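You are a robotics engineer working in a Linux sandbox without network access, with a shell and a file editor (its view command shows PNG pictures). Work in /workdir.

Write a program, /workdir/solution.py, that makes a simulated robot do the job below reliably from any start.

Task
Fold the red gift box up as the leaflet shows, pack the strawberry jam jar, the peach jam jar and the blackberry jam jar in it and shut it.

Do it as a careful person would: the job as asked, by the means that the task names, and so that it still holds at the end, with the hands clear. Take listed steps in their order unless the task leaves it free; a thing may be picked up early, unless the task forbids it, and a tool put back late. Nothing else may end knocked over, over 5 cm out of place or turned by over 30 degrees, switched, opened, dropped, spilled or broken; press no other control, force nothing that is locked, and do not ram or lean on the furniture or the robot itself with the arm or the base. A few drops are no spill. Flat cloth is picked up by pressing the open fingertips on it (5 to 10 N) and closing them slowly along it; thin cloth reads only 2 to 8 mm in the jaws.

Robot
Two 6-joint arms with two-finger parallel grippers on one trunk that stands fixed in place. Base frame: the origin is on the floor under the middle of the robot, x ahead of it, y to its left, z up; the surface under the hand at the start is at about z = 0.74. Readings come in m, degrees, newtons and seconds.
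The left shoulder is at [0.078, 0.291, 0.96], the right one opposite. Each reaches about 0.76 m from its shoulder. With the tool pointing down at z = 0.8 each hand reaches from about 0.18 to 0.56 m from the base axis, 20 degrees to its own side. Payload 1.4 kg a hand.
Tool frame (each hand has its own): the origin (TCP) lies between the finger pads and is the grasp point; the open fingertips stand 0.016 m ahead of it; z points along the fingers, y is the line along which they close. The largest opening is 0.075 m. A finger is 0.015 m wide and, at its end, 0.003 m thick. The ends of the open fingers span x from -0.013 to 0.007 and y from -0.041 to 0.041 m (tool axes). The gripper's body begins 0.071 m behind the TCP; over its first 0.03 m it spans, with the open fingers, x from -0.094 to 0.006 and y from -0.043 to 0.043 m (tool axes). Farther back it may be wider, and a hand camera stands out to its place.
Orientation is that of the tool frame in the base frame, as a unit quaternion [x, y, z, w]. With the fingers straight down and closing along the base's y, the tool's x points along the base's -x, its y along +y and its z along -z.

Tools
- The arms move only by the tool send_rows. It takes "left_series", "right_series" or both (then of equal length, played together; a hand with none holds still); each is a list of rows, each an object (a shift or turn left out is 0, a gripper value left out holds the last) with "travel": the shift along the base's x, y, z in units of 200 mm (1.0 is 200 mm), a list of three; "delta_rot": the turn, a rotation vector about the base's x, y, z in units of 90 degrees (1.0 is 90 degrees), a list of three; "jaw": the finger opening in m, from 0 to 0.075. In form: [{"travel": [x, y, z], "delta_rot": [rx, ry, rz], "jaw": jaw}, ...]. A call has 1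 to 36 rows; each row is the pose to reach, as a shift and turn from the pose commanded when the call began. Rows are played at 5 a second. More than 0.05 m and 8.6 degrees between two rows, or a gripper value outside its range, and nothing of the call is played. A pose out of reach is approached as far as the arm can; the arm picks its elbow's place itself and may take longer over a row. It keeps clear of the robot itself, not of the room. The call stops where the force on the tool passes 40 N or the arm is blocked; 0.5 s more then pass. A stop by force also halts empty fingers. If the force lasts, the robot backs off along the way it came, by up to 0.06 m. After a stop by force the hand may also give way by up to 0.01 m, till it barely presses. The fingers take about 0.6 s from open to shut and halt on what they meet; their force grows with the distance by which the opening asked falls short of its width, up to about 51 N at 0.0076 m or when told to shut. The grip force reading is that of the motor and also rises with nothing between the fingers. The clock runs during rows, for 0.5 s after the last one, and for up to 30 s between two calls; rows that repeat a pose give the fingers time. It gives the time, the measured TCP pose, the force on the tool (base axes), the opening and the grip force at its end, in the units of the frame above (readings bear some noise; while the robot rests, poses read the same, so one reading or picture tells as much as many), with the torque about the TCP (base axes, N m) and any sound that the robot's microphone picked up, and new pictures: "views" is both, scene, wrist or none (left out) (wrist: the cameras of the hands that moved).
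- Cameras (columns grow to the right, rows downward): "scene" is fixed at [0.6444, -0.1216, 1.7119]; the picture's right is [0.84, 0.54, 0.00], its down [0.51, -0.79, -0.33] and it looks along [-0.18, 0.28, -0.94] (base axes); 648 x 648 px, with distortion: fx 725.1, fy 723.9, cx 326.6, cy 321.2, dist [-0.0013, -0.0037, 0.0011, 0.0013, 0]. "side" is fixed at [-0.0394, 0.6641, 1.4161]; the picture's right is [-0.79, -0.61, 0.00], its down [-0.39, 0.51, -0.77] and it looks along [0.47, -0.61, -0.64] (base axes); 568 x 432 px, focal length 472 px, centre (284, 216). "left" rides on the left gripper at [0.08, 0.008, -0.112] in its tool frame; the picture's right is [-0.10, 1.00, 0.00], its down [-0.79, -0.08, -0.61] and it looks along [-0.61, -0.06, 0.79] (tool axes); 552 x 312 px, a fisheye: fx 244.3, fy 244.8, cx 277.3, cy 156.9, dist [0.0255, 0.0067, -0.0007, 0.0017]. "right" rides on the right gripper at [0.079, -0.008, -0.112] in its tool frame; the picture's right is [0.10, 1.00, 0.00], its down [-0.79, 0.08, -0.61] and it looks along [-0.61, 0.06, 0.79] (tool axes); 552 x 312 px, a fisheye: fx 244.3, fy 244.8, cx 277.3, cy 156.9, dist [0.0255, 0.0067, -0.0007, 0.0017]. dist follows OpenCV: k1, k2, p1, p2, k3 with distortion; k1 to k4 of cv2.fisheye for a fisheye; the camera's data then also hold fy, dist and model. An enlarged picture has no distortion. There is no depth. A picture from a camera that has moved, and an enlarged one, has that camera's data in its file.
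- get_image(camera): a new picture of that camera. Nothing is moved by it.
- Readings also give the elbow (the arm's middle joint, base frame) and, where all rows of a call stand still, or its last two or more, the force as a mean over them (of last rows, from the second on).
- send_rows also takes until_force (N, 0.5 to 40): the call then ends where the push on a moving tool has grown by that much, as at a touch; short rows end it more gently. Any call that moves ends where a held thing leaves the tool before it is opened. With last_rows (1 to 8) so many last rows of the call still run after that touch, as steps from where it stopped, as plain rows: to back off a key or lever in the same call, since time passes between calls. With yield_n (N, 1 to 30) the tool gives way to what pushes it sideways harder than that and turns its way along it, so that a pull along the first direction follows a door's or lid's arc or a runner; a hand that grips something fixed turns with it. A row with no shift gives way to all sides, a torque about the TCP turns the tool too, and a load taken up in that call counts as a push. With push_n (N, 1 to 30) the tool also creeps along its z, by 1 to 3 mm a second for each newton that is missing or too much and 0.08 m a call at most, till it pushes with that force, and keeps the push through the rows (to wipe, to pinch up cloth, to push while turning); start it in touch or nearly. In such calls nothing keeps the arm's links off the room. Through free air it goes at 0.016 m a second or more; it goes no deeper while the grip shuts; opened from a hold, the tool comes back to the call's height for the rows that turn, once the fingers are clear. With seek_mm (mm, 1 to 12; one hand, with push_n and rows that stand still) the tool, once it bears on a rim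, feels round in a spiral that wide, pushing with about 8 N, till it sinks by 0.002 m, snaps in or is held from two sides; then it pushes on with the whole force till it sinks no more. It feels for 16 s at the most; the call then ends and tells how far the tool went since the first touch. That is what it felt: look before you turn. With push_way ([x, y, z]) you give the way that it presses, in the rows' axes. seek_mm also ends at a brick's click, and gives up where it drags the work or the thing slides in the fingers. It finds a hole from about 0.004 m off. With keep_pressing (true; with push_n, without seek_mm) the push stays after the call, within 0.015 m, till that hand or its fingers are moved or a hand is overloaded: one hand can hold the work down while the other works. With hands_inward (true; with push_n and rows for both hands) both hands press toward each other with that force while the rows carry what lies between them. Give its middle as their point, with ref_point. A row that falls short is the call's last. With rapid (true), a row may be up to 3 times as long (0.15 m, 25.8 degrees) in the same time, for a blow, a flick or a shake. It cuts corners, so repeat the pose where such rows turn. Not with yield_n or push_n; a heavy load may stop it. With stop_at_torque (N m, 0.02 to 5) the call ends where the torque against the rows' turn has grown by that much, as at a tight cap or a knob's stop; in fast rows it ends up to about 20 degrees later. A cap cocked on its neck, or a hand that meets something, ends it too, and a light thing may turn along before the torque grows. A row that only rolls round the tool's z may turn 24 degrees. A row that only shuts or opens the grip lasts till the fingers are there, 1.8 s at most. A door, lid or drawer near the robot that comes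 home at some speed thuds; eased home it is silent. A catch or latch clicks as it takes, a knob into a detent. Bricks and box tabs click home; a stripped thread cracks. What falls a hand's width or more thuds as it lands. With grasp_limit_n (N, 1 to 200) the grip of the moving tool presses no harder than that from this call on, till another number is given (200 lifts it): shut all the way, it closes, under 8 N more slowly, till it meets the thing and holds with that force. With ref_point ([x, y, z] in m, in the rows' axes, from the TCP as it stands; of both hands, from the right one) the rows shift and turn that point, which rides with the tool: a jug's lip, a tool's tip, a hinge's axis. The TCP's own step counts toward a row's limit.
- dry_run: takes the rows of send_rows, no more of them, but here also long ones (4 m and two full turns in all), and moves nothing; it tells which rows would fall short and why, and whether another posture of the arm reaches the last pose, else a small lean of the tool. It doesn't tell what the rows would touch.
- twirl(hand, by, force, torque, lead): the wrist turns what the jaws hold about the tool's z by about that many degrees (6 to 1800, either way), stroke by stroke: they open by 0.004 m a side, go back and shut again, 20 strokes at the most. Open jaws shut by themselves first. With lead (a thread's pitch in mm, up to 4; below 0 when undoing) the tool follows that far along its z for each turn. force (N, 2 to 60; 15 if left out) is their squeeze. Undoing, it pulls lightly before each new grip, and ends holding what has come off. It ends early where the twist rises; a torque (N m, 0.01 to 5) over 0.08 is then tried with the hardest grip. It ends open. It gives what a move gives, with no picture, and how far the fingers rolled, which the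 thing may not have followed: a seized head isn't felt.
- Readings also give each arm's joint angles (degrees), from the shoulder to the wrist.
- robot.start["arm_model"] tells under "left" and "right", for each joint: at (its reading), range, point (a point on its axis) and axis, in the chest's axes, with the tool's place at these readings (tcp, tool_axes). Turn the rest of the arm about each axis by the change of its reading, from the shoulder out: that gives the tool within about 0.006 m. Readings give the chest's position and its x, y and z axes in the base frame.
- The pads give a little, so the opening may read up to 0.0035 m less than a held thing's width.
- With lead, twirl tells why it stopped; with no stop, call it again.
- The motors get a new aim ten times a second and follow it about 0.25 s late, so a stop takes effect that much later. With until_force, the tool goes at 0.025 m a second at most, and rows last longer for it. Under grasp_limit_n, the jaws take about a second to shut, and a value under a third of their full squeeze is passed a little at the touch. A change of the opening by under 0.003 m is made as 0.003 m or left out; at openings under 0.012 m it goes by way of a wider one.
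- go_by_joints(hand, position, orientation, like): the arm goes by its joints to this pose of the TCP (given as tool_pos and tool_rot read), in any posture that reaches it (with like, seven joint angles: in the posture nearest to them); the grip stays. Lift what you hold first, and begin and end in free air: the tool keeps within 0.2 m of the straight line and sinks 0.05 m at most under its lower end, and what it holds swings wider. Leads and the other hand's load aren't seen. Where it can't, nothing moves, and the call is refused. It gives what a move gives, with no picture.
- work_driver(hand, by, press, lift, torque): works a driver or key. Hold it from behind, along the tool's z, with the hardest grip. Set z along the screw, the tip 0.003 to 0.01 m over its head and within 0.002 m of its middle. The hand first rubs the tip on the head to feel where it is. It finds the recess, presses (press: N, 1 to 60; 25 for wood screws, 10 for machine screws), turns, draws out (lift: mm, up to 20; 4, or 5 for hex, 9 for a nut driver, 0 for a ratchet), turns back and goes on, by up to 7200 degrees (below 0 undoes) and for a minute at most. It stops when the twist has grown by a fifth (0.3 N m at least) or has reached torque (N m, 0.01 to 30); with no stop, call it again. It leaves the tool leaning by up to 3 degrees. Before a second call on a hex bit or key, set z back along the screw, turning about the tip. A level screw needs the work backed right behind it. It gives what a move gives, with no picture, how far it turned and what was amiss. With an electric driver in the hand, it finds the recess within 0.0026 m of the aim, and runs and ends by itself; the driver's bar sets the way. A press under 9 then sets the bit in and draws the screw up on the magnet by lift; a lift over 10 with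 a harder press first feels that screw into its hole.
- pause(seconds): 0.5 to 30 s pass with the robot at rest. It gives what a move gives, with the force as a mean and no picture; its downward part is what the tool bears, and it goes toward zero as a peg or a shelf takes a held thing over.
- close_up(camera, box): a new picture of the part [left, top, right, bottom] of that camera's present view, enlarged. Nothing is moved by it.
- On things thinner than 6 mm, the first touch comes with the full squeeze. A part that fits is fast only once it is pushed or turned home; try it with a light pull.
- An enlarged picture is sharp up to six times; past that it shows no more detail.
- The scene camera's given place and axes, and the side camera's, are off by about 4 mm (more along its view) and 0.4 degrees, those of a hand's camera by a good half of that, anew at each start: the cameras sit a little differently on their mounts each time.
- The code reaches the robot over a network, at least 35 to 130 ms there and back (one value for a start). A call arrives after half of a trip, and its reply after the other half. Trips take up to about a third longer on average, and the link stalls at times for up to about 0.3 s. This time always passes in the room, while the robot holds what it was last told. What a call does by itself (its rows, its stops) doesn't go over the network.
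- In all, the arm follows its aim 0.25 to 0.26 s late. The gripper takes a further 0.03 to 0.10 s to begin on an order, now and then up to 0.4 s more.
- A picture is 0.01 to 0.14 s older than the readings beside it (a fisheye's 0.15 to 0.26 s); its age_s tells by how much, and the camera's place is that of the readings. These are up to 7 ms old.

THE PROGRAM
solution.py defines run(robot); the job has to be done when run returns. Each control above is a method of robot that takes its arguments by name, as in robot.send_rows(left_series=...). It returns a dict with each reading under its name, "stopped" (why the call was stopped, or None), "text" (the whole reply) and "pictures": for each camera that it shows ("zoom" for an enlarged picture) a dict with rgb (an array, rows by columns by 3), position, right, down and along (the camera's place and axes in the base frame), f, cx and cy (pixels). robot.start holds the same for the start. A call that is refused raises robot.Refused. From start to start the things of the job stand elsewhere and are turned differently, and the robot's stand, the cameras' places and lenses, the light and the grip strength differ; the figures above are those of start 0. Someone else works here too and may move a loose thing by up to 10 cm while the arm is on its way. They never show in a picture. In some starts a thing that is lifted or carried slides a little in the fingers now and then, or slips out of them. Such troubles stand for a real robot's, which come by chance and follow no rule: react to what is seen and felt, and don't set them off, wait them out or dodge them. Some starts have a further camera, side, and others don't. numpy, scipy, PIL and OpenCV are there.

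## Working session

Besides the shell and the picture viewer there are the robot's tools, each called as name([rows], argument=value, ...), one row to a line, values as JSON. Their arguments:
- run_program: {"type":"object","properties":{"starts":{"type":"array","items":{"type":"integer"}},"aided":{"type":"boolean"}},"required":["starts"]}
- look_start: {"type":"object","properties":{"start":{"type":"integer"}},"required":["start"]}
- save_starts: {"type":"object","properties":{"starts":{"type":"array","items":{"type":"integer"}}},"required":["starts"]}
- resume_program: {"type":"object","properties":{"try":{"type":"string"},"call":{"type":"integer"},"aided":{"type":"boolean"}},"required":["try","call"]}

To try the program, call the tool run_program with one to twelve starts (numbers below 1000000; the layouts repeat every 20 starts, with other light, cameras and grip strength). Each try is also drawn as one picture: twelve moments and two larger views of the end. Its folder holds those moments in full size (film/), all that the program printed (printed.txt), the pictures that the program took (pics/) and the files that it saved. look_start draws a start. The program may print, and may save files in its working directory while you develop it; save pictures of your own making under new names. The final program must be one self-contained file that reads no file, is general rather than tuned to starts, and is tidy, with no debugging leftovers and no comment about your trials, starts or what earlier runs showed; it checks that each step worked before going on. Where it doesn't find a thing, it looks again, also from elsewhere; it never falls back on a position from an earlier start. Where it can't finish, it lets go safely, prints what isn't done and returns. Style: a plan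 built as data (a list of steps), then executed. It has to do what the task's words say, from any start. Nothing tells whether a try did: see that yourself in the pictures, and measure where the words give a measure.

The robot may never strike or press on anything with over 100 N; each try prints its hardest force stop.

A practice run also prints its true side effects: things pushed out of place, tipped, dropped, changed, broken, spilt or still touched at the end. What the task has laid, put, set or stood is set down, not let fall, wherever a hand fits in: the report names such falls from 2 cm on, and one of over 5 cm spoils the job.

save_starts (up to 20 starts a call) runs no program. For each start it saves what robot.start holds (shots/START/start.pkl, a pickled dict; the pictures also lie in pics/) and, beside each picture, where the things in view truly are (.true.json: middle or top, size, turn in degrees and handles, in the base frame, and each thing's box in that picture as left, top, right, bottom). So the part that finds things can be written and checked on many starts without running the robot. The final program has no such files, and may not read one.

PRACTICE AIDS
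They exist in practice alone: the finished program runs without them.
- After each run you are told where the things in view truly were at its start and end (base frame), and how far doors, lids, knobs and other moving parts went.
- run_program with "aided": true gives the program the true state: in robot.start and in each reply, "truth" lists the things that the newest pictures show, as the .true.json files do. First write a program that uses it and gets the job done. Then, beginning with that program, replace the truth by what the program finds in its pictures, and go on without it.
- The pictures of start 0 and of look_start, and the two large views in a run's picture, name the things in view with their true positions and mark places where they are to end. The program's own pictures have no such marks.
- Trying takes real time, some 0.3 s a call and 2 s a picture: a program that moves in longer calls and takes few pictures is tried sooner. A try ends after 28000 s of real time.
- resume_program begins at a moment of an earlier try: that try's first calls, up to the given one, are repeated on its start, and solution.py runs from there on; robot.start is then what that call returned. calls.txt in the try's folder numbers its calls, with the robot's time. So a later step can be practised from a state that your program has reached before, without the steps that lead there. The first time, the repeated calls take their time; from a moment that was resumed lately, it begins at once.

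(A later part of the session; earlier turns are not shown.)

```bash
cd /workdir; cat src/a_geometry.py src/b_arm.py src/c_box.py
```

```text
"""Fold the red gift box, pack the three jam jars in it and shut it.

Lengths are in mm, angles in degrees, forces in N.  Poses are 4 x 4 matrices.
The box frame has x along the box (to its right), y toward the lid and z up
from the table.  An end of the box is -1 (left) or +1 (right).
"""
from collections import Counter, namedtuple
from contextlib import suppress
from functools import lru_cache
from itertools import product

import cv2
import numpy as np
from numpy.linalg import inv, norm
from scipy.sparse.csgraph import dijkstra
from scipy.spatial import cKDTree
from scipy.spatial.distance import cdist
from scipy.spatial.transform import Rotation

TABLE = 740.0
X, Y, Z = np.eye(3)
HANDS = ('left', 'right')
OTHER = {'left': 'right', 'right': 'left'}


class Trouble(Exception):
    """A step did not go as planned; it may be tried again."""


# ---------------------------------------------------------------- geometry

def unit(v):
    v = np.asarray(v, float)
    return v / (norm(v, axis=-1, keepdims=True) + 1e-12)


def sin(angle):
    return np.sin(np.radians(angle))


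def cos(angle):
    return np.cos(np.radians(angle))


def heading(angle):
    return np.array([cos(angle), sin(angle), 0.0])


def rot(axis, angle):
    x, y, z = axis
    K = np.array([[0, -z, y], [z, 0, -x], [-y, x, 0.0]])
    return np.eye(3) + sin(angle) * K + (1 - cos(angle)) * K @ K


def turn_of(R):
    return np.degrees(Rotation.from_matrix(R).as_rotvec())


def pose(R=np.eye(3), p=(0, 0, 0)):
    T = np.eye(4)
    T[:3, :3], T[:3, 3] = R, p
    return T


def shift(*p):
    return pose(p=np.hstack(p))


def twist(x):
    return pose(rot(unit(x[3:]), norm(x[3:])), x[:3])


def apply(T, points):
    return np.asarray(points, float) @ T[:3, :3].T + T[:3, 3]


def on_table(x, y, yaw):
    return pose(rot(Z, yaw), (x, y, TABLE))


def place_of(T):
    return np.array([T[0, 3], T[1, 3], np.degrees(np.arctan2(T[1, 0], T[0, 0]))])


def apart(A, B):
    """Distance and angle between two poses."""
    return norm(B[:3, 3] - A[:3, 3]), norm(turn_of(B[:3, :3] @ A[:3, :3].T))


def blend(A, B, t):
    w = turn_of(B[:3, :3] @ A[:3, :3].T)
    return pose(rot(unit(w), t * norm(w)) @ A[:3, :3], A[:3, 3] + t * (B[:3, 3] - A[:3, 3]))


def polyline(corners, step):
    return np.vstack([np.linspace(a, b, int(norm(np.subtract(b, a)) / step) + 1, endpoint=False)
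                      for a, b in zip(corners, corners[1:])] + [corners[-1]])


def solve_robustly(residuals, start, scale, spread, mean=0.0, rounds=3):
    """Least squares that discounts outliers, with a Gaussian prior on the unknowns."""
    x, spread = np.array(start, float), np.asarray(spread, float)
    for _ in range(rounds):
        r = residuals(x)
        J = np.array([(residuals(x + d) - r) / 1e-3 for d in np.eye(len(x)) * 1e-3]).T
        w = 1 / (scale ** 2 + r ** 2)
        H = J.T @ (J * w[:, None]) + np.diag(spread ** -2.0)
        x = x - np.linalg.solve(H, J.T @ (w * r) + (x - mean) / spread ** 2)
    return x, residuals(x), np.sqrt(np.diag(inv(H)))


# ---------------------------------------------------------------- the arms

JOINTS = [0, 1, 3, 4, 5, 6]
STIFFNESS = np.array([80, 80, 80, 10, 10, 10.0])      # of the joints, N m per radian
LINK_WEIGHTS = np.array([1.47, 0.98, 0.47, 0.4, 0.7]) * 9.81
# How far a joint trails its command: by friction, by more of it for each N m, by weight that is not made up for.
FRICTION = np.array([0.31, 0.1, 0.1, 0.6, 0.54, 0.6])
GEAR_FRICTION = np.array([0, 0.118, 0.16, 0.78, 0.9, 0.7])
DROOP = np.array([0, 0.008, 0.043, 0, 0, 0])
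# What lies between a motor's reading and its link: sag per N m, free play, backlash.
SAG = np.array([0, 0.045, 0.01, 0.35, 0.2, 0.3])
PLAY = np.array([0, 0, 0, 0.15, 0.15, 0.15])
BACKLASH = np.array([0.14, 0.06, 0.02, 0.075, 0.09, 0.12])
# The unknowns of an arm: the pose of its foot, its joints' offsets, the pose of its camera.
ERROR_MEAN = np.r_[0, 0, -1.3, 0, -0.8, 0, 0, 0.55, np.zeros(10)]
ERROR_SPREAD = np.r_[14, 6, 2, 0.25, 0.3, 0.35, 0.35, 0.15, 0.35, 2.2, 1.7, 1.6, 2.3, 1.3, 2, 0.2, 0.2, 0.2]
FREE = np.zeros(6)
TIP = np.array([0, 0, 16.0])
OPEN = 75
LINK_RADIUS = 42
MOST_GIVE = 78      # commanded much farther beyond what it presses on, an arm counts as blocked


def read_pose(reply, side):
    return pose(Rotation.from_quat(reply[side + '_tool_rot']).as_matrix(),
                np.multiply(reply[side + '_tool_pos'], 1000))


def camera_pose(picture):
    axes = np.c_[picture['right'], picture['down'], picture['along']]
    return pose(Rotation.from_matrix(axes).as_matrix(), np.multiply(picture['position'], 1000))


@lru_cache(maxsize=None)
def hand_points(gap):
    """Points on the surface of a hand, in its tool frame."""
    parts = []
    for s in (-1, 1):
        for z, y, back in (((16, -15, -32, -50, -68), (0, 0, 2, 4, 4), (-6, -38, -55, -94, -94)),
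                           ((16, -10, -32, -50, -68), (2.5, 7, 18, 27, 27), (-6, -32, -55, -94, -94))):
            for t in (0, 0.33, 0.67, 1):
                parts.append(np.c_[6 + t * (np.array(back) - 6), s * (gap / 2 + np.array(y)), z])
    rack = max(44, 65 - gap / 2)
    for z, front, back, y in ((-64, 6, -94, 44), (-86, 6, -94, 44), (-68, -5, -85, rack), (-86, -5, -85, rack)):
        parts.append([(front, y, z), (front, -y, z), (back, -y, z), (back, y, z), (front, y, z)])
    parts += [[(-44 + 29 * cos(a), 29 * sin(a), z) for z in (-86, -200)] for a in range(0, 360, 60)]
    parts.append([(-15, 0, -123), (75, 0, -123)])
    parts += [[(85 + x, y, -121 + z) for y in (-19, 19)] for x, z in ((15, 0), (-15, 0), (0, 15), (0, -15))]
    return np.vstack([polyline(part, 13) for part in parts])


class Chain:
    """The kinematics of one arm, as its motors read."""

    def __init__(self, start, side):
        model = start['arm_model'][side]
        chest = pose(np.array(start['chest axes']).T, np.multiply(start['chest position'], 1000))
        self.q0 = np.array(model['at'])[JOINTS]
        self.limits = np.array(model['range'])[JOINTS]
        self.points = apply(chest, np.array(model['point'])[JOINTS] * 1000)
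        self.axes = unit(np.array(model['axis'])[JOINTS] @ chest[:3, :3].T)
        axes = Rotation.from_matrix(chest[:3, :3] @ np.array(model['tool_axes']).T).as_matrix()
        self.T0 = pose(axes, apply(chest, np.multiply(model['tcp'], 1000)))

    def links(self, q):
        """The tool's pose and each joint's place and axis."""
        R, p, points, axes = np.eye(3), np.zeros(3), [], []
        for point, axis, angle in zip(self.points, self.axes, q - self.q0):
            points.append(R @ point + p)
            axes.append(R @ axis)
            Q = rot(axis, angle)
            p, R = p + R @ (point - Q @ point), R @ Q
        return pose(R, p) @ self.T0, np.array(points), np.array(axes)

    def tool(self, q):
        return self.links(q)[0]

    def jacobian(self, q):
        """The tool's pose and its motion (m, radians) for a radian of each joint."""
        T, points, axes = self.links(q)
        return T, np.vstack([np.cross(axes, T[:3, 3] - points).T / 1000, axes.T])

    def load(self, q, push=FREE):
        """Joint torques (N m) from the arm's weight, less those of a push by the tool."""
        T, P, axes = self.links(q)
        centres = np.array([(P[1] + P[2]) / 2, (P[2] + P[3]) / 2, (P[3] + P[4]) / 2, P[5],
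                            apply(T, [-35, 0, -110])])
        torque = np.zeros(6)
        for j in range(1, 6):
            lever = LINK_WEIGHTS[j - 1:] @ (centres[j - 1:] - P[j]) / 1000
            torque[j] = axes[j, 1] * lever[0] - axes[j, 0] * lever[1]
        return torque - self.jacobian(q)[1].T @ push if push.any() else torque

    def reach(self, G, q, rounds=30):
        """Joint angles near q that give the pose G, and by how much they miss it."""
        weight = np.array([1, 1, 1, 0.2, 0.2, 0.2])
        for _ in range(rounds):
            T, J = self.jacobian(q)
            miss = weight * np.r_[(G[:3, 3] - T[:3, 3]) / 1000, np.radians(turn_of(G[:3, :3] @ T[:3, :3].T))]
            if norm(miss) < 2e-5:
                break
            J = J * weight[:, None]
            step = np.degrees(np.linalg.solve(J.T @ J + 1e-5 * np.eye(6), J.T @ miss))
            q = np.clip(q + step * min(1, 25 / (max(abs(step)) + 1e-9)), *self.limits.T)
        return q, norm(miss) * 1000

    def posture(self, G):
        """The elbow-up joint angles for a pose, in closed form; None out of reach."""
        P, A = self.points, self.axes
        out0 = np.cross(A[1], Z)
        out0 *= np.sign(out0 @ (P[3] - P[0]))
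        across0, z0, z = np.cross(Z, out0), self.T0[:3, 2], G[:3, 2]
        wrist0 = P[5] + A[5] * ((P[4] - P[5]) @ A[5])
        wrist = apply(G @ inv(self.T0), wrist0)
        out = unit((wrist - P[0]) * [1, 1, 0])

        def plane(v, way):
            return complex(v @ way, -v[2])
        upper, fore, last = (plane(v, out0) for v in (P[2] - P[1], P[3] - P[2], wrist0 - P[3]))
        hand = plane(z, out) / (abs(plane(z, out)) + 1e-12) * abs(last)
        span = plane(wrist - P[0], out) - plane(P[1] - P[0], out0) - hand
        k = (abs(upper) ** 2 + abs(span) ** 2 - abs(fore) ** 2) / (2 * abs(upper) * abs(span))
        if abs(k) >= 1:
            return None
        elbow = span / abs(span) * abs(upper) * np.exp(-1j * np.arccos(k))
        t = np.angle([elbow / upper, (span - elbow) / fore, hand / last])
        change = np.degrees([np.arctan2(out @ across0, out @ out0), t[0], t[1] - t[0], t[2] - t[1],
                             np.arcsin(z0 @ across0) - np.arcsin(np.clip(z @ np.cross(Z, out), -1, 1)), 0])
        sign = np.sign((A * [Z, across0, across0, across0, np.cross(across0, wrist0 - P[3]), z0]).sum(1))
        change *= sign
        rest = self.tool(self.q0 + change)[:3, :3].T @ G[:3, :3]
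        change[5] = sign[5] * np.degrees(np.arctan2(rest[1, 0], rest[0, 0]))
        middle = self.limits.mean(1)
        return (self.q0 + change - middle + 180) % 360 - 180 + middle

    def margin(self, q):
        """How far a posture is from the nearest joint limit, or from an elbow that is nearly straight."""
        return -99 if q is None else min((q - self.limits[:, 0]).min(), (self.limits[:, 1] - q).min(), q[2] - 32)


Row = namedtuple('Row', 'command q way push jaw')


class Arm:
    """One arm: where its tool truly is, and what to command to get it somewhere."""

    def __init__(self, start, side):
        self.side, self.chain = side, Chain(start, side)
        self.errors = ERROR_MEAN
        self.mount = inv(read_pose(start, side)) @ camera_pose(start['pictures'][side])
        self.read(start)
        self.row = Row(read_pose(start, side), self.q, np.zeros(6), FREE, OPEN)
        self.bias, self.cargo = np.zeros(6), np.zeros((0, 3))

    def read(self, reply):
        coarse = np.array(reply[self.side + '_joint angles'], float)[JOINTS]
        self.q = self.chain.reach(read_pose(reply, self.side), coarse, 4)[0]
        self.gap = reply[self.side + '_finger_gap'] * 1000
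        self.force = np.array(reply[self.side + '_wrist_force'])

    def true_pose(self, q, way=0.0, push=FREE, errors=None):
        """The tool's true pose at readings q; way tells how each joint last turned."""
        e = self.errors if errors is None else errors
        load = self.chain.load(q, push)
        bent = q + e[6:12] + SAG * (load - [0, 8, 5, 0, 0, 0]) + PLAY * np.tanh(load / 0.1) - BACKLASH * way
        foot = shift(self.chain.points[0])
        return foot @ twist(e[:6]) @ inv(foot) @ self.chain.tool(bent)

    def camera(self, q, way, push=FREE, errors=None):
        e = self.errors if errors is None else errors
        return self.true_pose(q, way, push, e) @ twist(e[12:]) @ self.mount

    @property
    def now(self):
        return self.true_pose(self.q, self.row.way, self.row.push)

    @property
    def aim(self):
        return self.true_pose(self.row.q, self.row.way, self.row.push)

    def posture(self, G):
        """About the readings at which the tool truly has the pose G; None out of reach."""
        q = self.chain.posture(G @ shift(0, 0, -10))
        return q if q is None else self.chain.posture(G @ inv(self.true_pose(q)) @ self.chain.tool(q))

    def solve(self, G, q, way=0.0, push=FREE):
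        """The readings near q at which the tool truly has the pose G."""
        for _ in range(3):
            q, miss = self.chain.reach(G @ inv(self.true_pose(q, way, push)) @ self.chain.tool(q), q)
        if miss > 3:
            raise Trouble(f'out of the {self.side} arm\'s reach')
        return q

    def make_row(self, q, way, push, jaw):
        """Command beyond q by what joint friction and the wanted push take up."""
        load = self.chain.load(q, push)
        lag = way * (FRICTION + GEAR_FRICTION * abs(load)) - DROOP * load
        T, J = self.chain.jacobian(q)
        give = np.degrees(J.T @ push / STIFFNESS)
        give *= min(1, MOST_GIVE / (apart(T, self.chain.tool(q + give))[0] + 1e-9))
        return Row(self.chain.tool(q + lag + give + self.bias), q, way, push, jaw)

    def body(self, q, gap):
        """Points on the hand and what it carries, and points along the middle of the links."""
        joints = self.chain.links(q)[1]
        links = np.vstack([np.linspace(a, b, 8) for a, b in zip(joints[1:5], joints[2:6])])
        return apply(self.true_pose(q), np.vstack([hand_points(round(gap)), self.cargo])), links


# ---------------------------------------------------------------- the box

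Panel = namedtuple('Panel', 'parent crease axis outline')
END = {-1: 'L', 1: 'R'}
HAND_AT = {-1: 'left', 1: 'right'}
CARD = 3.0


def cut_blank():
    """The panels of the flat blank, each after the one that it hangs on."""
    def across(half):
        return half + [(-x, y) for x, y in half[::-1] if x]

    def along(half):
        return half + [(x, -y) for x, y in half[::-1]]
    panels = {
        'base': (None, (0, 0), X, across([(90.7, -46.6), (90.7, 46.6)])),
        'front': ('base', (0, -46.6), -X,
                  across([(0, -93.4), (5.4, -95), (9.3, -99), (11, -104.2), (87.5, -104.2), (87.5, -46.6)])),
        'back': ('base', (0, 46.6), X, across([(87.5, 46.6), (87.5, 104.4)])),
        'lid': ('back', (0, 104.4), X, across([(80, 104.4), (80, 194.6)])),
        'tuck': ('lid', (0, 194.6), X,
                 across([(74.6, 194.6), (74.6, 223), (73, 231.8), (68.3, 238.8), (61.3, 243.6), (52.4, 245.2)]))}
    ear = [(87.4, 49.8), (125.4, 49.8), (129.4, 53.9), (129.4, 86.5), (104.6, 101.1), (87.4, 102.2)]
    wing = [(79.4, 107.2), (87, 108.6), (95.5, 112.2), (103.5, 117.8), (112, 125.5), (120, 134.5),
            (127.9, 145.2), (127.9, 170.2), (79.4, 187.3)]
    for e, end in END.items():
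        for name, parent, crease, outline in (
                ('front ear', 'front', 87.4, [(x, -y) for x, y in ear]),
                ('back ear', 'back', 87.4, ear),
                ('wing', 'lid', 79.4, wing),
                ('outer', 'base', 90.7, along([(90.7, 46.8), (96, 47.8), (149.2, 47.8)])),
                ('top', 'outer' + end, 149.2, along([(149.2, 43.7), (155.7, 43.7)])),
                ('inner', 'top' + end, 155.7, along([(155.7, 43.7), (211, 40.7), (211, 10), (214, 8.2)]))):
            panels[name + end] = (parent, (e * crease, 0), -e * Y, [(e * x, y) for x, y in outline])
    for name, (parent, crease, axis, outline) in panels.items():
        anticlockwise = int(np.sign(cv2.contourArea(np.array(outline, 'f4'), True)))
        panels[name] = Panel(parent, np.r_[crease, CARD / 2], axis,
                             np.array([(*p, CARD / 2) for p in outline[::anticlockwise]]))
    return panels


def fill(outline, step=5):
    """Points all over a panel."""
    low, high = outline.min(0), outline.max(0)
    contour = outline[:, :2].astype('f4')
    grid = [(x, y, CARD / 2) for x in np.arange(low[0], high[0], step) for y in np.arange(low[1], high[1], step)
            if cv2.pointPolygonTest(contour, (float(x), float(y)), False) > 0]
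    return np.vstack([polyline([*outline, outline[0]], step), *grid])


def stretches():
    """The panels' rims in short pieces: their ends, their panel's number, whether they are cut and not creased."""
    for number, (name, panel) in enumerate(PANELS.items()):
        creases = [p for other, p in PANELS.items() if p.parent and name in (other, p.parent)]
        rim = polyline([*panel.outline, panel.outline[0]], 7)
        for ends in np.stack([rim[:-1], rim[1:]], 1):
            yield ends, number, all(norm(np.cross(ends - p.crease, p.axis)) > 0.2 for p in creases)


PANELS = cut_blank()
FACES = {name: fill(panel.outline) for name, panel in PANELS.items()}
RIM, OWNER, CUT = map(np.array, zip(*stretches()))
FLAT = {}       # the angles of the folds, by panel; one that is left out is flat


def frames(angles, B=np.eye(4)):
    """For each panel, the move that takes it from the flat blank to where it is."""
    out = {}
    for name, panel in PANELS.items():
        R = rot(panel.axis, angles.get(name, 0))
        out[name] = out.get(panel.parent, B) @ pose(R, panel.crease - R @ panel.crease)
    return out


def surface(angles, B=np.eye(4)):
    return np.vstack([apply(T, FACES[name]) for name, T in frames(angles, B).items()])


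def lineage(name):
    return [name] + lineage(PANELS[name].parent) if name else []


def slope_of(name, angles):
    return sum(angles.get(panel, 0) for panel in lineage(name))


def face(name, angles):
    """A panel's crease, its direction away from the crease and its inner normal, in the box frame."""
    panel, T = PANELS[name], frames(angles)[name]
    return apply(T, panel.crease), T[:3, :3] @ np.cross(Z, panel.axis), T[:3, 2]
```

```bash
cd /workdir; cat src/g_job.py src/h_survey.py
```

```text
# ---------------------------------------------------------------- the job

# A hold is left by its way_out, or else by backing off; leaves gives the folds after that.
Hold = namedtuple('Hold', 'what way_out leaves back_off', defaults=(None, {}, 55))
Station = namedtuple('Station', 'place angles uses')    # where the box is wanted, its shape, the hands' poses there


def expect(fact, otherwise):
    if not fact:
        raise Trouble(otherwise)


def parking(hand):
    s = 1 if hand == 'left' else -1
    return Aim(pose(lean(X, 0, (-0.6, -0.8 * s)), (230, 540 * s, 980)))


def lookout(hand):
    s = 1 if hand == 'left' else -1
    return Aim(pose(lean(X, 0, (-0.8, 0.6 * s)), (330, 300 * s, 1010)))


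class Job:
    """What the robot knows, and the moves that the steps share.  Aims are given in the box frame."""

    def __init__(self, robot):
        self.robot, self.rig, self.room = robot, Rig(robot), Room()
        self.arms = self.rig.arms
        self.scene, self.scene_fix = robot.start['pictures']['scene'], np.eye(4)
        self.B, self.angles = None, dict(FLAT)
        self.seen = {}              # the folds as they last showed in a picture
        self.locked = set()         # the folds that cannot move any more
        self.home = None            # the place of the station last gone to, and where the box was put for it
        self.holds = {}             # how each hand is holding the box
        self.jar = None             # the jar in the right hand, and the aim at which it was taken
        self.working = None         # the hand that last went to work
        self.done = set()           # the steps that have run to their end
        self.so_far_so_good = None  # tells whether what the present step builds on still holds

    # ---- looking

    def arms_in(self, view, hands=HANDS):
        """The pixels that the arms may cover."""
        mask = np.zeros(view.evidence.shape, 'u1')
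        for arm in map(self.arms.get, hands):
            for points, radius in zip(arm.body(arm.q, arm.gap), (25, 65)):
                for pixel, sight in zip(view.project(points), points - view.T[:3, 3]):
                    if sight @ view.T[:3, 2] > 0:
                        centre = tuple(int(c) for c in np.clip(pixel, -999, 1999))
                        cv2.circle(mask, centre, int(radius * view.picture['f'] / norm(sight)), 1, -1)
        return mask > 0

    def view(self, camera, box=None):
        """A new picture, or an enlarged part of one; what may be an arm is not taken for the table."""
        if box:
            picture = self.robot.close_up(camera=camera, box=box)['pictures']['zoom']
        else:
            picture = self.robot.get_image(camera=camera)['pictures'][camera]
        arm = self.arms.get(camera)
        view = View(picture, arm.camera(arm.q, arm.row.way, arm.row.push) if arm else self.scene_fix @ camera_pose(picture))
        view.evidence[self.arms_in(view, set(HANDS) - {camera}) & (view.evidence < 0)] = 0
        return view

    def close_up(self, points):
        """An enlarged scene picture of these points."""
        whole = View(self.scene, self.scene_fix @ camera_pose(self.scene))
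        pixels = whole.project(points)
        half = min(np.ptp(pixels, axis=0).max() / 2 + 14, whole.size.min() / 2 - 1)
        middle = np.clip((pixels.min(0) + pixels.max(0)) / 2, half, whole.size - 1 - half)
        return self.view('scene', [int(edge) for edge in (*(middle - half), *(middle + half))])

    def views_all_round(self):
        """Pictures of the table: from above, then from each free hand, and from above with that hand out of the way."""
        yield self.view('scene')
        for hand in HANDS:
            if hand not in self.holds:
                self.travel(hand, lookout(hand))
                yield self.view(hand)
                self.travel(hand, parking(hand))
                yield self.view('scene')

    def fit_at(self, place, *more_views):
        views = [self.close_up(surface(self.angles, on_table(*place))), *more_views]
        if self.working and not self.arms[self.working].row.push.any():
            views.append(self.view(self.working))
        doubts = {name: 2 if name in self.locked else 10 for name in self.angles}
        former = {name: self.seen.get(name, 0) for name, angle in self.angles.items()
                  if abs(angle - self.seen.get(name, 0)) > 12 and name not in self.locked}
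        fit = Fit(views, place, self.angles, doubts, former)
        if apart(fit.B, on_table(*place))[0] > 12:
            fit = Fit(views, place_of(fit.B), self.angles, doubts, former)
        return fit

    def look(self):
        """See where the box is and how far its panels are folded; search for it if it is not where it was."""
        last = None if self.B is None else place_of(self.B)
        fit, views = last is not None and self.fit_at(last), self.views_all_round()
        while not fit or fit.share < 0.58:
            view = next(views, None)
            expect(view, 'the box is not in sight')
            fit = self.fit_at(search_box(view, self.angles, last), *[view] * view.is_on_hand)
        self.B, self.angles = fit.B, fit.angles
        self.seen.update({name: angle for name, angle in fit.angles.items() if fit.doubts[name] < 7})

    def look_for_jar(self, name):
        """The middle of a jar's lid: where it last was, or else anywhere on the table."""
        def closely(top):
            return find_lid(self.close_up(top + [[70, 70, 0], [-70, -70, 0], [70, -70, 0], [-70, 70, 0]]), name, top, 45)
        top = closely(self.room.jars.pop(name)) if name in self.room.jars else None
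        for view in self.views_all_round() if top is None else ():
            top = find_lid(view, name, np.array([420, 0, TABLE + 4 + JAR_HEIGHT]), 550)
            if top is not None and (top := closely(top)) is not None:
                break
        expect(top is not None, f'the {name} jam jar is not in sight')
        self.room.jars[name] = top
        return top

    # ---- moving

    def tool(self, hand):
        return inv(self.B) @ self.arms[hand].now

    def move(self, hand, aims, **options):
        return self.rig.move(hand, [placed(self.B, aim) for aim in aims], **options)

    def travel(self, hand, aim):
        """Go through free air to an aim in the base frame."""
        arm = self.arms[hand]
        q = arm.posture(aim.T)
        expect(q is not None, f'out of the {hand} arm\'s reach')
        if OTHER[hand] not in self.holds and Space(self, hand).from_other_arm(q, arm.gap) < 15:
            self.park(OTHER[hand])
        route = Space(self, hand).route(arm.row.q, arm.solve(aim.T, q), arm.gap)
        limit = {} if aim.jaw is None else {'grasp_limit_n': 200 if aim.jaw else 10}
        self.rig.swing({hand: route}, aim.jaw, **limit)

    def approach(self, hand, aim):
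        """Go to an aim near the box and look; follow the box if it is no longer where it was."""
        self.let_go(hand)
        self.working = hand
        for _ in range(4):
            self.travel(hand, placed(self.B, aim))
            self.look()
            expect(self.so_far_so_good(), 'the box is not as it was left')
            if apart(self.arms[hand].aim, self.B @ aim.T)[0] < 12:
                return
        raise Trouble('the box does not stay put')

    def park(self, hand):
        self.let_go(hand)
        if apart(self.arms[hand].aim, parking(hand).T)[0] > 60:
            self.travel(hand, parking(hand))
        if self.working == hand:
            self.working = None

    def pinch(self, hand, force, low=1.2, high=4.2):
        """Shut the fingers, and check that they hold something of about this thickness."""
        gap = self.rig.grip(hand, 0, force, rows=5)
        expect(low < gap < high, f'the {hand} fingers shut to {gap:.1f} mm')

    def holding(self, hand):
        return self.holds[hand].what if hand in self.holds else None

    def release(self, hand):
        """Stop pressing, then open the fingers a little."""
        arm = self.arms[hand]
        if arm.row.push.any():
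            self.rig.move(hand, [Aim(arm.now)], rest=0)
        if arm.gap > 1:
            wanted = min(arm.gap + 25, OPEN)
            expect(self.rig.grip(hand, wanted) > wanted - 5, f'the {hand} fingers do not open')

    def let_go(self, hand):
        """End a hold and draw back."""
        hold = self.holds.pop(hand, None)
        if not hold:
            return
        self.angles.update(hold.leaves)
        if hold.way_out:
            self.move(hand, hold.way_out, speed=10, rest=0, grasp_limit_n=200)
        else:
            self.release(hand)
            self.rig.move(hand, [backed(Aim(self.arms[hand].aim), hold.back_off)], speed=14, rest=0)

    def recover(self):
        """Let go of the box, with the working hand first, and see what state it is in."""
        for hand in sorted(HANDS, key=lambda hand: hand != self.working):
            arm = self.arms[hand]
            with suppress(Trouble):
                if self.jar and hand == 'right':
                    self.rig.move(hand, [Aim(shift(0, 0, max(0, TABLE + 105 - arm.now[2, 3])) @ arm.now)])
                elif hand in self.holds or Space(self, hand).clearance(arm.q, arm.gap) < 10:
                    self.holds.setdefault(hand, Hold('nothing'))
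                    self.let_go(hand)
        with suppress(Trouble):
            self.look()

    # ---- where the box is put

    def room_for_box(self, B, angles):
        """How far the box at B is from other things, and from tipping off the table."""
        return min(self.room.clearance(surface(angles, B)[::5]).min(), B[0, 3] - self.room.edge - 35)

    def choose_place(self, station):
        """The place nearest to a station's own at which the box and the arms have room for its work."""
        spaces = {hand: Space(self, hand) for hand in HANDS}
        offsets = np.array(list(product(range(-60, 61, 10), range(-60, 76, 15), (-10, -5, 0, 5, 10))))
        costs = norm(offsets * [0.06, 0.04, 0.25], axis=1)
        best, best_worth = None, -np.inf
        for k in np.argsort(costs):
            B = on_table(*(station.place + offsets[k]))
            worth = min(8, self.room_for_box(B, station.angles) * 2 - 16) - costs[k]
            for hand, aim in station.uses:
                if worth > best_worth:
                    worth = min(worth, spaces[hand].ease([placed(B, aim)]) - costs[k])
            if worth > best_worth:
                best, best_worth = station.place + offsets[k], worth
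            if 8 - costs[k] < best_worth:
                break
        return best

    def carry(self, hand, goal):
        """Slide the box to a place, by the hold that a hand has on it."""
        arm, start, space = self.arms[hand], place_of(self.B), Space(self, hand)
        aim = Aim(self.tool(hand) if arm.row.push.any() else inv(self.B) @ arm.aim)

        def way(lead, turn_lead):
            t = np.linspace(0, 1, 13)[:, None]
            return [on_table(*place) for place in start + (goal - start) * (1 - (1 - t) ** [1, lead, turn_lead])]

        def room(places):
            return min(15, *(min(self.room_for_box(B, self.angles), space.ease([placed(B, aim)]) + 6)
                             for B in places[1:-1]))
        places = max((way(*leads) for leads in ((1, 1), (2, 1), (4, 0.8), (1, 2), (0.7, 3))), key=room)
        try:
            self.rig.move(hand, [placed(shift(0, 0, 2.5) @ B, aim) for B in places] + [placed(places[-1], aim)], speed=15)
        finally:
            self.B = on_table(*place_of(arm.now @ inv(aim.T)))


# ---------------------------------------------------------------- getting ready

def survey(job):
    """Clear the view, find the blank and the jars, and map the table."""
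    job.rig.swing({hand: [arm.chain.posture(parking(hand).T)] for hand, arm in job.arms.items()}, OPEN)
    job.B, job.scene_fix = None, np.eye(4)
    job.look()
    zoom = job.close_up(surface(FLAT, job.B))
    T, agreeing = locate_camera(zoom, job.B, (12, 6, 3, 3), [4, 4, 8, 0.4, 0.4, 0.4])
    expect(agreeing > 80, 'the blank does not have the shape in the leaflet')
    job.scene_fix = T @ inv(zoom.T)
    for name in LID_HUES:
        job.look_for_jar(name)
    view = job.view('scene')
    blank = (view.draw(frames(FLAT, job.B)) != 0).astype('u1')
    job.room.survey(view, cv2.dilate(blank, np.ones((7, 7))) | job.arms_in(view))


def viewpoints(job, hand, count):
    """Postures, as unlike each other as may be, from which a hand's camera sees most of the blank."""
    arm, space, lens = job.arms[hand], Space(job, hand), View(job.robot.start['pictures'][hand])
    card = surface(FLAT, job.B)[::20]
    middle = (card.mean(0) + [380, 230 if hand == 'left' else 50, TABLE]) / 2
    found = []
    for u in np.random.default_rng(0).uniform(-1, 1, (300, 6)):
        aim = at(middle + u[:3] * [90, 90, 22] + 98 * Z, lean(heading(180 * u[3]), 55 * abs(u[4]),
                                                            heading(180 + 100 * u[5])), jaw=OPEN)
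        pixels = lens.project(card, aim.T @ arm.mount) / lens.size
        in_sight = (abs(pixels - [0.5, 0.33]) < [0.43, 0.31]).all(1).mean() > 0.5
        if in_sight and space.ease([aim]) > 12 and space.clearance(arm.posture(aim.T), OPEN) > 28:
            found.append(arm.posture(aim.T))
    expect(len(found) >= count, f'the {hand} camera cannot be brought over the blank')
    scaled = np.array(found) * [2, 2, 2, 1, 1, 0.6]
    chosen = [norm(scaled - scaled.mean(0), axis=1).argmin()]
    while len(chosen) < count:
        chosen.append(cdist(scaled, scaled[chosen]).min(1).argmax())
    tour = [arm.q]
    while chosen:
        chosen.sort(key=lambda k: abs(found[k] - tour[-1]).max())
        tour.append(found[chosen.pop(0)])
    return tour[1:]


def calibrate(job, hand):
    """Learn where an arm truly is, from how its camera sees the blank."""
    arm, sightings, B = job.arms[hand], [], job.B
    for q in viewpoints(job, hand, 8):
        job.rig.swing({hand: Space(job, hand).route(arm.row.q, q, OPEN)}, rest=3)
        view = job.view(hand)
        for reaches in ((30, 20, 12, 6, 3, 3), (3, 2)):
            view.T, agreeing = locate_camera(view, B, reaches, [10, 10, 10, 3.5, 3.5, 3.5])
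        if agreeing > 50:
            sightings.append((arm.q, arm.row.way, view.T))
    job.park(hand)
    job.look()
    expect(apart(B, job.B)[0] < 2 and apart(B, job.B)[1] < 1, 'the blank was moved meanwhile')
    expect(len(sightings) >= 5, f'the {hand} camera hardly saw the blank')

    def misses(errors):
        cameras = [(arm.camera(q, way, errors=errors), T) for q, way, T in sightings]
        return np.hstack([np.r_[C[:3, 3] - T[:3, 3], 2 * turn_of(C[:3, :3] @ T[:3, :3].T)] for C, T in cameras])
    rough = solve_robustly(misses, ERROR_MEAN, 20.0, ERROR_SPREAD * 20, ERROR_MEAN, rounds=2)[0]
    errors, miss, _ = solve_robustly(misses, rough, 0.7, ERROR_SPREAD, ERROR_MEAN)
    expect(np.median(abs(miss)) < 0.9, f'the pictures of the {hand} camera disagree')
    arm.errors = errors


# ---------------------------------------------------------------- turning the blank

def turned(v, angle):
    c, s = cos(angle), sin(angle)
    return np.stack([v[..., 0] * c - v[..., 1] * s, v[..., 0] * s + v[..., 1] * c], -1)


def slide(spot, way, step=15, count=12):
    """The places (x, y, yaw) that the blank goes through while it is pushed square on at a spot of its edge."""
    middle, gyration = np.array([0, 45]), 135
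    lever = spot - middle
    spin = (lever[0] * way[1] - lever[1] * way[0]) / gyration ** 2
    scale = step / norm(way + spin * turned(lever, 90))
    yaws = np.degrees(spin * scale * np.arange(count + 1))
    steps = turned((way - spin * turned(middle, 90)) * scale, (yaws[1:] + yaws[:-1]) / 2)
    return np.c_[np.vstack([(0, 0), steps.cumsum(0)]), yaws]


PUSH_SPOTS, PUSH_WAYS = np.array([((e * x, y), (e * u, v)) for e in END for x, y, u, v in (
    (185, -42.1, 0, 1), (185, 42.1, 0, -1), (211, 22, -1, 0), (211, -22, -1, 0), (129.4, -66, -1, 0),
    (129.4, 66, -1, 0), (74.6, 207, -1, 0), (100, 180.1, -0.33, -0.94), (30, 245.2, 0, -1), (10, 245.2, 0, -1),
    (28, -104.2, 0, 1), (55, -104.2, 0, 1), (82, -104.2, 0, 1))]).swapaxes(0, 1)
SLIDES = np.array([slide(*push) for push in zip(PUSH_SPOTS, PUSH_WAYS)])
HULL = polyline([*(corners := cv2.convexHull(surface(FLAT)[:, :2].astype('f4'))[:, 0]), corners[0]], 40)


def at_edge(push, step, side, off, height):
    """The shut fingertips off a spot of the edge, after so many steps of the push."""
    way, (x, y, yaw) = np.r_[PUSH_WAYS[push], 0], SLIDES[push, step]
    aim = at(np.r_[PUSH_SPOTS[push], height] - off * way, lean(way, 0, side * np.cross(way, Z)), jaw=0)
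    return placed(pose(rot(Z, yaw), (x, y, 0)), aim)


def plan_push(job, goal):
    """The first of a few pushes that bring the blank nearest to the goal: (spot, steps, camera side), or None."""
    def cost(places):
        return norm((places - goal) * [1, 0.7, 2.6], axis=-1)

    def on_map(places, points):
        flat = places[..., None, :2] + turned(points, places[..., None, 2])
        return np.concatenate([flat, np.full((*flat.shape[:-1], 1), TABLE)], -1)

    def room(places):
        return np.minimum(job.room.clearance(on_map(places, HULL)).min(-1) - 12, places[..., 0] - job.room.edge - 50)
    space, now = Space(job, 'left'), place_of(job.B)
    ease = np.array([[[space.ease([placed(job.B, at_edge(push, step, side, 12, height))])
                       for step, height in ((0, 50), (0, 1), (4, 1), (8, 1), (12, 1))] for side in (-1, 1)]
                     for push in range(len(SLIDES))])
    ease = np.minimum.accumulate(ease, axis=2)[..., 1 + (np.arange(13) + 3) // 4]
    floor = min(0, room(now)) - 2
    states, firsts, best = now[None], [None], (cost(now), None)
    for level in range(4):
        start = states[:, None, None]
        places = np.concatenate([start[..., :2] + turned(SLIDES[..., :2], start[..., 2]),
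                                 start[..., 2:] + SLIDES[..., 2:]], -1)
        finger = on_map(places, (PUSH_SPOTS - 15 * PUSH_WAYS)[:, None, None])[..., 0, :]
        fine = (room(places) > floor) & (finger[..., 0] > job.room.edge + 5)
        if level:
            fine &= (finger[..., 0] > 235) & (norm(finger[..., :2] - space.shoulders[0], axis=-1) < 455)
            fine &= job.room.clearance(finger) > 45
        else:
            fine &= ease.max(1) > 4
        costs = np.where(np.logical_and.accumulate(fine, -1) & (np.arange(13) > 0), cost(places), np.inf)
        kept = {}
        for index in zip(*np.unravel_index(np.argsort(costs, None)[:2000], costs.shape)):
            if costs[index] < np.inf and len(kept) < 40:
                kept.setdefault(tuple((places[index] / [25, 25, 8]).round()), index)
        if not kept:
            break
        states = np.array([places[index] for index in kept.values()])
        firsts = [firsts[k] or (push, steps, 2 * ease[push, :, steps].argmax() - 1) for k, push, steps in kept.values()]
        best = min(best, (cost(states[0]) + 8 * (level + 1), firsts[0]), key=lambda option: option[0])
    return best[1]


def push_blank(job, goal):
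    """Push the flat blank by its edges until it lies about at a place."""
    hand, height = 'left', 0.0
    job.working = hand
    for _ in range(14):
        plan = plan_push(job, goal)
        if plan is None:
            break
        push, steps, side = plan
        before = job.B
        job.travel(hand, placed(job.B, at_edge(push, 0, side, 12, 40)))
        job.look()
        if apart(before, job.B)[0] > 12:
            continue
        job.move(hand, [at_edge(push, 0, side, 12, 9)])
        job.rig.settle(hand, 4)
        job.move(hand, [at_edge(push, 0, side, 12, height - 0.5)], speed=3, rest=1)
        job.move(hand, [at_edge(push, step, side, 3, height) for step in range(steps + 1)], speed=8, rest=3)
        job.move(hand, [at_edge(push, steps, side, 8, 3), at_edge(push, steps, side, 8, 35)], rest=0)
        x, y, yaw = SLIDES[push, steps]
        before, job.B = job.B, job.B @ pose(rot(Z, yaw), (x, y, 0))
        job.look()
        if apart(before, job.B)[0] < 0.3 * np.hypot(x, y):
            height = max(height - 0.7, -2)
```

```bash
cd /workdir; cat src/j_sides.py src/y_plan.py
```

```text
# ---------------------------------------------------------------- the side walls

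def side_axes(e, tilt, sweep):
    """Tool axes for work on a side wall: tilted outward, and reaching in from the front by sweep."""
    return rot(e * Y, tilt) @ lean(Y, sweep, -Y)


def outward(e, angle):
    """The direction that rises by an angle from pointing out of the box's end."""
    return np.array([e * cos(angle), 0, sin(angle)])


def scoop(e, outer, fold, tilt, lap, off=0):
    """The outer finger under the inner wall's free edge, lapping it by lap."""
    top = np.interp(fold, [20, 55], [0, 10])
    crease, along, normal = face('inner' + END[e], side_folds(e, outer, top, fold - top))
    R, up = side_axes(e, tilt, 15), outward(e, 90 - tilt)
    tip = crease + 58 * along - CARD / 2 * normal - lap * (up if up @ normal > 0 else along)
    return at(tip + off * outward(e, -tilt) - 12 * Y, R, fingertip(R, e * X, 60), jaw=60)


def deep_pinch(e, outer, slope, gap, beyond=0.5, off=0, down=0):
    """The fingers astride the inner wall and the wall's top, their ends at the outer wall's top crease."""
    crease, along, _ = face('outer' + END[e], {'outer' + END[e]: outer})
    R = side_axes(e, 90 - slope, 23)
    tip = crease + 58.5 * along + beyond * outward(e, slope) + (CARD / 2 + off) * outward(e, slope - 90)
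    return at(tip - 12 * Y, R, fingertip(R, e * X, max(gap, CARD), 6), -down * Z, gap)


def prop(e, outer, tilt, gap, lap, sweep=30, inward=0, down=0, jaw=None):
    """The outer fingertip on the outer wall, lap below its top."""
    crease, along, normal = face('outer' + END[e], {'outer' + END[e]: outer})
    R, up = side_axes(e, tilt, sweep), outward(e, 90 - tilt)
    tip = crease + 59 * along - CARD / 2 * normal - lap * (up if up @ normal > 0 else along)
    return at(tip - 10 * Y, R, fingertip(R, e * X, gap, 6), inward * normal - down * Z, gap if jaw is None else jaw)


def on_side(e, down=0):
    """The rolled side wall in the fingers."""
    return prop(e, 90, 0, 9, 36, down=down, jaw=0)


def side_folds(e, outer, top, inner):
    return {'outer' + END[e]: outer, 'top' + END[e]: top, 'inner' + END[e]: inner}


def rising(e, outer):
    """The open hand that pushes the outer wall up, with the inner wall between its fingers."""
    tilt, push = (np.interp(outer, [22, 30, 40, 55, 70, 80], values)
                  for values in ([23, 28, 38, 50, 58, 62], [0, 0, 0.5, 1, 2, 2.5]))
    return prop(e, outer, tilt, OPEN, 10, 25, push)


def before_roll(e, outer):
    aim = rising(e, max(outer - 3 * (outer > 25), 16))
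    return Aim(shift(7 * outward(e, 23 - max(outer, 23))) @ aim.T @ shift(0, 0, 2), FREE, OPEN)


def crease_top(job, e):
    """Lift the side flap and crease it where the wall's top begins, so that it will roll over there."""
    def under_edge():
        outer = job.angles.get('outer' + END[e], 0)
        return scoop(e, outer, slope_of('inner' + END[e], job.angles) - outer - 4, 32, 16, off=5)
    hand = HAND_AT[e]
    clamp_front(job, -e)
    job.approach(hand, backed(under_edge(), 50))
    job.move(hand, [backed(under_edge(), 20)])
    job.rig.settle(hand)
    job.move(hand, [under_edge()], speed=8, rest=0)
    lifting = [scoop(e, outer, np.interp(outer, [0, 6], [32, 55]), 32, np.interp(outer, [0, 15], [17, 22]))
               for outer in (0, 3, 6, 15, 25, 40, 55, 70) if outer >= job.angles.get('outer' + END[e], 0)]
    job.angles.update(side_folds(e, 21, 50, 18))
    job.move(hand, lifting, speed=10)
    job.move(hand, [scoop(e, 45, 35, 35, 30), deep_pinch(e, 42, 50, 60, 21, 3), deep_pinch(e, 42, 50, 60, off=2),
                    deep_pinch(e, 42, 48, 8, off=1)], speed=8)
    job.rig.settle(hand, 2)
    job.move(hand, [deep_pinch(e, 42, 46, 3)], rest=0)
    job.pinch(hand, 200)
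    job.move(hand, [deep_pinch(e, outer, slope, 0, down=down) for outer, slope, down in
                    ((33, 65, 0.5), (20, 82, 1), (8, 95, 1.5), (2, 101, 1.5), (0, 105, 1.5))], speed=6, spin=4)
    job.move(hand, [deep_pinch(e, 30, 92, 0), prop(e, 28, 5, 30, 3, 23)], speed=8)
    job.move(hand, [backed(prop(e, 28, 5, 30, 3, 23), 85)], rest=0)


def roll_side(job, e):
    """Raise the outer wall and roll the inner one over the ears; keep hold of both."""
    hand, outer = HAND_AT[e], 'outer' + END[e]
    job.approach(hand, raised(backed(before_roll(e, job.angles[outer]), 45), 35))
    start = before_roll(e, job.angles[outer])
    job.move(hand, [backed(start, 40), start], speed=12, rest=0)
    job.move(hand, [rising(e, angle) for angle in (22, 30, 40, 55, 70, 80, 88) if angle > job.angles[outer] - 8], speed=8)
    job.holds[hand] = Hold('side', leaves=side_folds(e, 52, 53, 60))
    for tilt, gap, lap, inward, down in ((60, 46, 15, 2.5, 2), (25, 46, 18, 1.5, 2), (10, 43, 20, 1, 1.5),
                                         (0, 30, 28, 0, 1), (0, 20, 33, 0, 0)):
        job.move(hand, [prop(e, 89, tilt, gap, lap, 28, inward, down)], speed=4, rest=1)
        tip = apply(job.tool(hand), fingertip(side_axes(e, 0, 0), e * X, gap, 6))
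        expect(job.arms[hand].gap < gap + 5 and tip[2] < 57, 'the inner wall does not roll over')
    squeeze_side(job, e, 5)
    job.angles.update(side_folds(e, 90, 70, 110))
    job.move(hand, [on_side(e, 5)])


def squeeze_side(job, e, grip):
    """Rock and squeeze the inner wall flat against the ears, then hold it lightly."""
    hand = HAND_AT[e]
    for _ in range(3):
        job.move(hand, [prop(e, 97, -7, 9, 36, jaw=0)], speed=4, grasp_limit_n=200)
        job.move(hand, [on_side(e)], speed=4)
        if job.arms[hand].gap < 10.5:
            break
    job.pinch(hand, grip, 6, 11.5)


def on_lid_edge(e, back, lid, gap=0, pull=0, down=0):
    """The fingers astride a flat wing, their ends on the lid; they do not follow a lid that leans far back."""
    T, askew = frames({'back': back, 'lid': lid})['lid'], max(76 - back - lid, 0) * (gap > 0)
    R = rot(X, back + lid + askew - 90) @ lean(-e * X, 65, e * X)
    return at(apply(T, (e * 62, 144, CARD / 2 - askew / 3)), R, TIP - 6 * X, T[:3, :3] @ [0, -down, pull], gap + askew)


def take_lid(job, e):
    """Pinch the lid from one side; one that leans far back is first drawn forward."""
    def astride(gap=44):
        return on_lid_edge(e, job.angles['back'], job.angles['lid'], gap)
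    hand = HAND_AT[e]
    job.approach(hand, backed(astride(), 80))
    job.holds[hand] = Hold('lid', back_off=80)
    job.move(hand, [backed(astride(), 72), astride()], speed=12, rest=0)
    job.angles['back'] = max(job.angles['back'], 76 - job.angles['lid'])
    job.move(hand, [astride(14)], speed=7)
    job.pinch(hand, 30)


def lock_side(job, e, clicks):
    """Draw the inner wall down until its tab clicks into the slot; keep hold of it."""
    hand = job.working = HAND_AT[e]
    for grip, down in ((None, 11), (3, 8), (8, 15), (4, 10), (11, 17), (5, 12)):
        if grip and job.rig.clicks == clicks:
            squeeze_side(job, e, grip)
        if job.rig.clicks == clicks:
            job.move(hand, [on_side(e, down)], rest=5)
    expect(job.rig.clicks > clicks, 'the tab did not click')
    job.holds[hand] = Hold('side')
    note_locked(job, e)
    job.move(hand, [on_side(e, 8)], grasp_limit_n=30)


def note_locked(job, e):
    folds = {**side_folds(e, 90, 84, 96), 'front': 90, 'back': 90, 'front ear' + END[e]: 90, 'back ear' + END[e]: 90}
    job.angles.update(folds)
    job.locked |= set(folds)


def is_locked(job, e):
    """Whether a side wall has clicked, or is seen to stay rolled in with no hand on it."""
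    if HAND_AT[e] not in job.holds and job.seen.get('outer' + END[e], 0) > 82 and job.angles['outer' + END[e]] > 82:
        note_locked(job, e)
    return 'outer' + END[e] in job.locked


def build_side(job, e):
    """Roll a side wall in and lock it.  For the first, both long walls have to stand upright while it locks."""
    other, first, clicks = HAND_AT[-e], not job.locked, job.rig.clicks
    if job.holding(other) != 'side':
        clamp_front(job, -e)
    roll_side(job, e)
    if first:
        take_lid(job, -e)
        job.move(other, [on_lid_edge(-e, back, 3, 0, np.interp(back, [65, 92], [0, 3]), 6)
                         for back in np.linspace(job.angles['back'], 94, 6)], speed=6)
        job.angles.update(back=88, lid=3)
    lock_side(job, e, clicks)
    if first:
        lean_lid_back(job, other)


def lean_lid_back(job, hand):
    """With the lid in the fingers, bend it back out of the way of the hand that will pack the jars."""
    e = 1 if hand == 'right' else -1
    job.move(hand, [on_lid_edge(e, 90, lid, 0, pull, 3) for lid, pull in ((0, 0), (-11, -1.5), (-22, -3), (-10, 0))], speed=6)
    job.angles['lid'] = -8


# ---------------------------------------------------------------- the plan

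def uses(hand, *aims):
    return [(hand, aim) for aim in aims]


def crease_uses(panel):
    gap = CREASES[panel][1]
    return uses('left', on_crease(panel, -3, 60, gap), on_crease(panel, -3, 4, gap), on_crease(panel, 55, 6, gap))


def pinch_uses(pinch, shapes):
    return uses('left', pinch.over({pinch.panel: 20}), pinch.astride({pinch.panel: 20}), *map(pinch.aim, shapes))


def end_uses(e):
    """The poses of the hand that folds the ears and creases the flap at one end, and of the one that holds."""
    ears = [on_ear(e, wall, angle) for wall in ('front', 'back') for angle in (0, 50, 90, 130, 175)]
    return uses(HAND_AT[-e], CLAMPS[-e].aim({'front': 90}), CLAMPS[-e].over({'front': 80})) + uses(
        HAND_AT[e], *ears, on_ear(e, 'back', 0, 60), scoop(e, 0, 20, 32, 16, 5), backed(scoop(e, 0, 20, 32, 16, 5), 50),
        scoop(e, 70, 55, 32, 22), deep_pinch(e, 42, 50, 60), deep_pinch(e, 0, 105, 0))


def roll_uses(e):
    start = before_roll(e, 22)
    return uses(HAND_AT[e], raised(backed(start, 45), 35), start, rising(e, 88), prop(e, 97, -7, 9, 36))


WALLS_UP = {'front': 85, 'back': 80, 'tuck': 20}
BUILT = {**WALLS_UP, **{name + end: 90 for name in ('front ear', 'back ear', 'outer', 'top', 'inner') for end in 'LR'}}

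FOR_FRONT = Station(np.array([375, 220, -5]), FLAT, crease_uses('front') + pinch_uses(
    FRONT_PINCH, [{'front': angle} for angle in (90, 120, 146)]))
FOR_BACK = Station(np.array([385, 160, -24]), {'front': 83}, crease_uses('tuck') + uses(
    'right', on_base(6), on_base(75)) + pinch_uses(TUCK_PINCH, map(back_shape, (30, 65, 100, 125, 150))))
FOR_FLAPS = Station(np.array([375, 225, -90]), WALLS_UP, crease_uses('innerL') + crease_uses('innerR') + uses(
    'left', TUCK_PINCH.aim(WALLS_UP)) + end_uses(1))
FOR_SIDES = Station(np.array([383, 202, -89]), {**WALLS_UP, 'outerR': 22, 'topR': 46, 'innerR': 17},
                    end_uses(-1) + roll_uses(-1) + roll_uses(1) + uses(
    'right', backed(on_lid_edge(1, 56, 2, 44), 80), on_lid_edge(1, 56, 2, 44), on_lid_edge(1, 74, 2),
    on_lid_edge(1, 94, 3)))
FOR_JARS = Station(np.array([385, 100, -90]), BUILT, uses('right', on_side(1), *(
    raised(in_slot(slot, 35 if slot > 0 else 45), up) for slot in SLOTS.values() for up in (0, 75))) + [
    (HAND_AT[e], aim) for e in END for aim in (backed(on_wing(e, UPRIGHT, 0, 46), 45), on_wing(e, UPRIGHT, 90, 46),
                                               on_wing(e, UPRIGHT, 172, 8))] + uses(
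    'left', placed(shift(0, 16, 0), on_tuck(-5, 22)), round_tuck(28, 100, 0), round_tuck(64, 120, 0)))

# A step is finished when its check says so (without one: when it has run to its end) and its folds are at least so far.
Step = namedtuple('Step', 'what action arguments folds check', defaults=((), {}, None))
SIDES = {-1: 'left', 1: 'right'}


def at_station(station):
    return Step('move the box to where the hands can work on it', bring, (station,), check=is_brought)


def lifting(what, panel):
    return Step(f'lift the {what} off the table', lift_flap, (panel,), check=is_lifted)


def end_steps(e):
    return [*(Step(f'fold the {SIDES[e]} {wall} ear in', fold_ear, (e, wall), {f'{wall} ear{END[e]}': 76})
              for wall in ('back', 'front')),
            Step(f'crease the {SIDES[e]} side flap', crease_top, (e,), {'outer' + END[e]: 8})]


def jar_steps(name):
    return [Step(f'take the {name} jam jar', take_jar, (name,), check=is_taken),
            Step(f'stand the {name} jam jar in the box', set_jar, (name,), check=is_packed)]


# The plan, in stages.  Within a stage, a step that has come undone is done again.
PLAN = [
    [Step('find the blank and the jars', survey),
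     *(Step(f'calibrate the {hand} arm', calibrate, (hand,)) for hand in HANDS[::-1])],
    [at_station(FOR_FRONT), lifting('front wall', 'front'), Step('fold the front wall up', raise_front, (), {'front': 55})],
    [at_station(FOR_BACK), lifting('tuck flap', 'tuck'), Step('fold the back wall up', raise_back, (), {'back': 50})],
    [at_station(FOR_FLAPS), *(lifting(f'{SIDES[e]} side flap', 'inner' + END[e]) for e in (1, -1)), *end_steps(1)],
    [at_station(FOR_SIDES), *end_steps(-1)],
    [at_station(FOR_SIDES), *(Step(f'roll the {SIDES[e]} side wall in and lock it', build_side, (e,), check=is_locked) for e in END)],
    [at_station(FOR_JARS), *(step for name in SLOTS for step in jar_steps(name))],
    [at_station(FOR_JARS), *(Step(f'fold the {SIDES[e]} lid wing', fold_wing, (e,), {'wing' + END[e]: 80}) for e in (1, -1)),
     Step('let go of the wings', clear_hands, check=are_clear)],
    [at_station(FOR_JARS), Step('shut the lid', shut_lid), Step('take the hands away', clear_hands, check=are_clear)],
]
TRIES = 5


def is_finished(job, step):
    ran = step.check(job, *step.arguments) if step.check else step.what in job.done
    return ran and all(job.angles.get(name, 0) >= least for name, least in step.folds.items())


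def perform(job, step):
    job.done.discard(step.what)
    try:
        step.action(job, *step.arguments)
        if step.folds and job.working not in job.holds:
            job.look()
        job.done.add(step.what)
    except (Trouble, job.robot.Refused) as trouble:
        print(f'Could not {step.what}: {trouble}.')
        job.recover()


def work_through(job, stage):
    """Do the first unfinished step of a stage until none is left; gives the steps that could not be done."""
    def unfinished():
        return [k for k, step in enumerate(stage) if not is_finished(job, step)]
    tries = Counter()
    job.so_far_so_good = lambda: all(k >= left[0] for k in unfinished())
    while (left := unfinished()) and tries[left[0]] < TRIES:
        tries[left[0]] += 1
        perform(job, stage[left[0]])
    return [stage[k] for k in left]


def give_up(job, steps):
    with suppress(Trouble):
        put_back(job)
    job.recover()
    for hand in HANDS:
        with suppress(Trouble):
            job.park(hand)
    print('Not done:', '; '.join(dict.fromkeys(step.what for step in steps)) + '.')


def run(robot):
    job = Job(robot)
    for number, stage in enumerate(PLAN):
        if left := work_through(job, stage):
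            return give_up(job, left + [step for later in PLAN[number + 1:] for step in later])
    print('The box is folded, packed and shut.')
```

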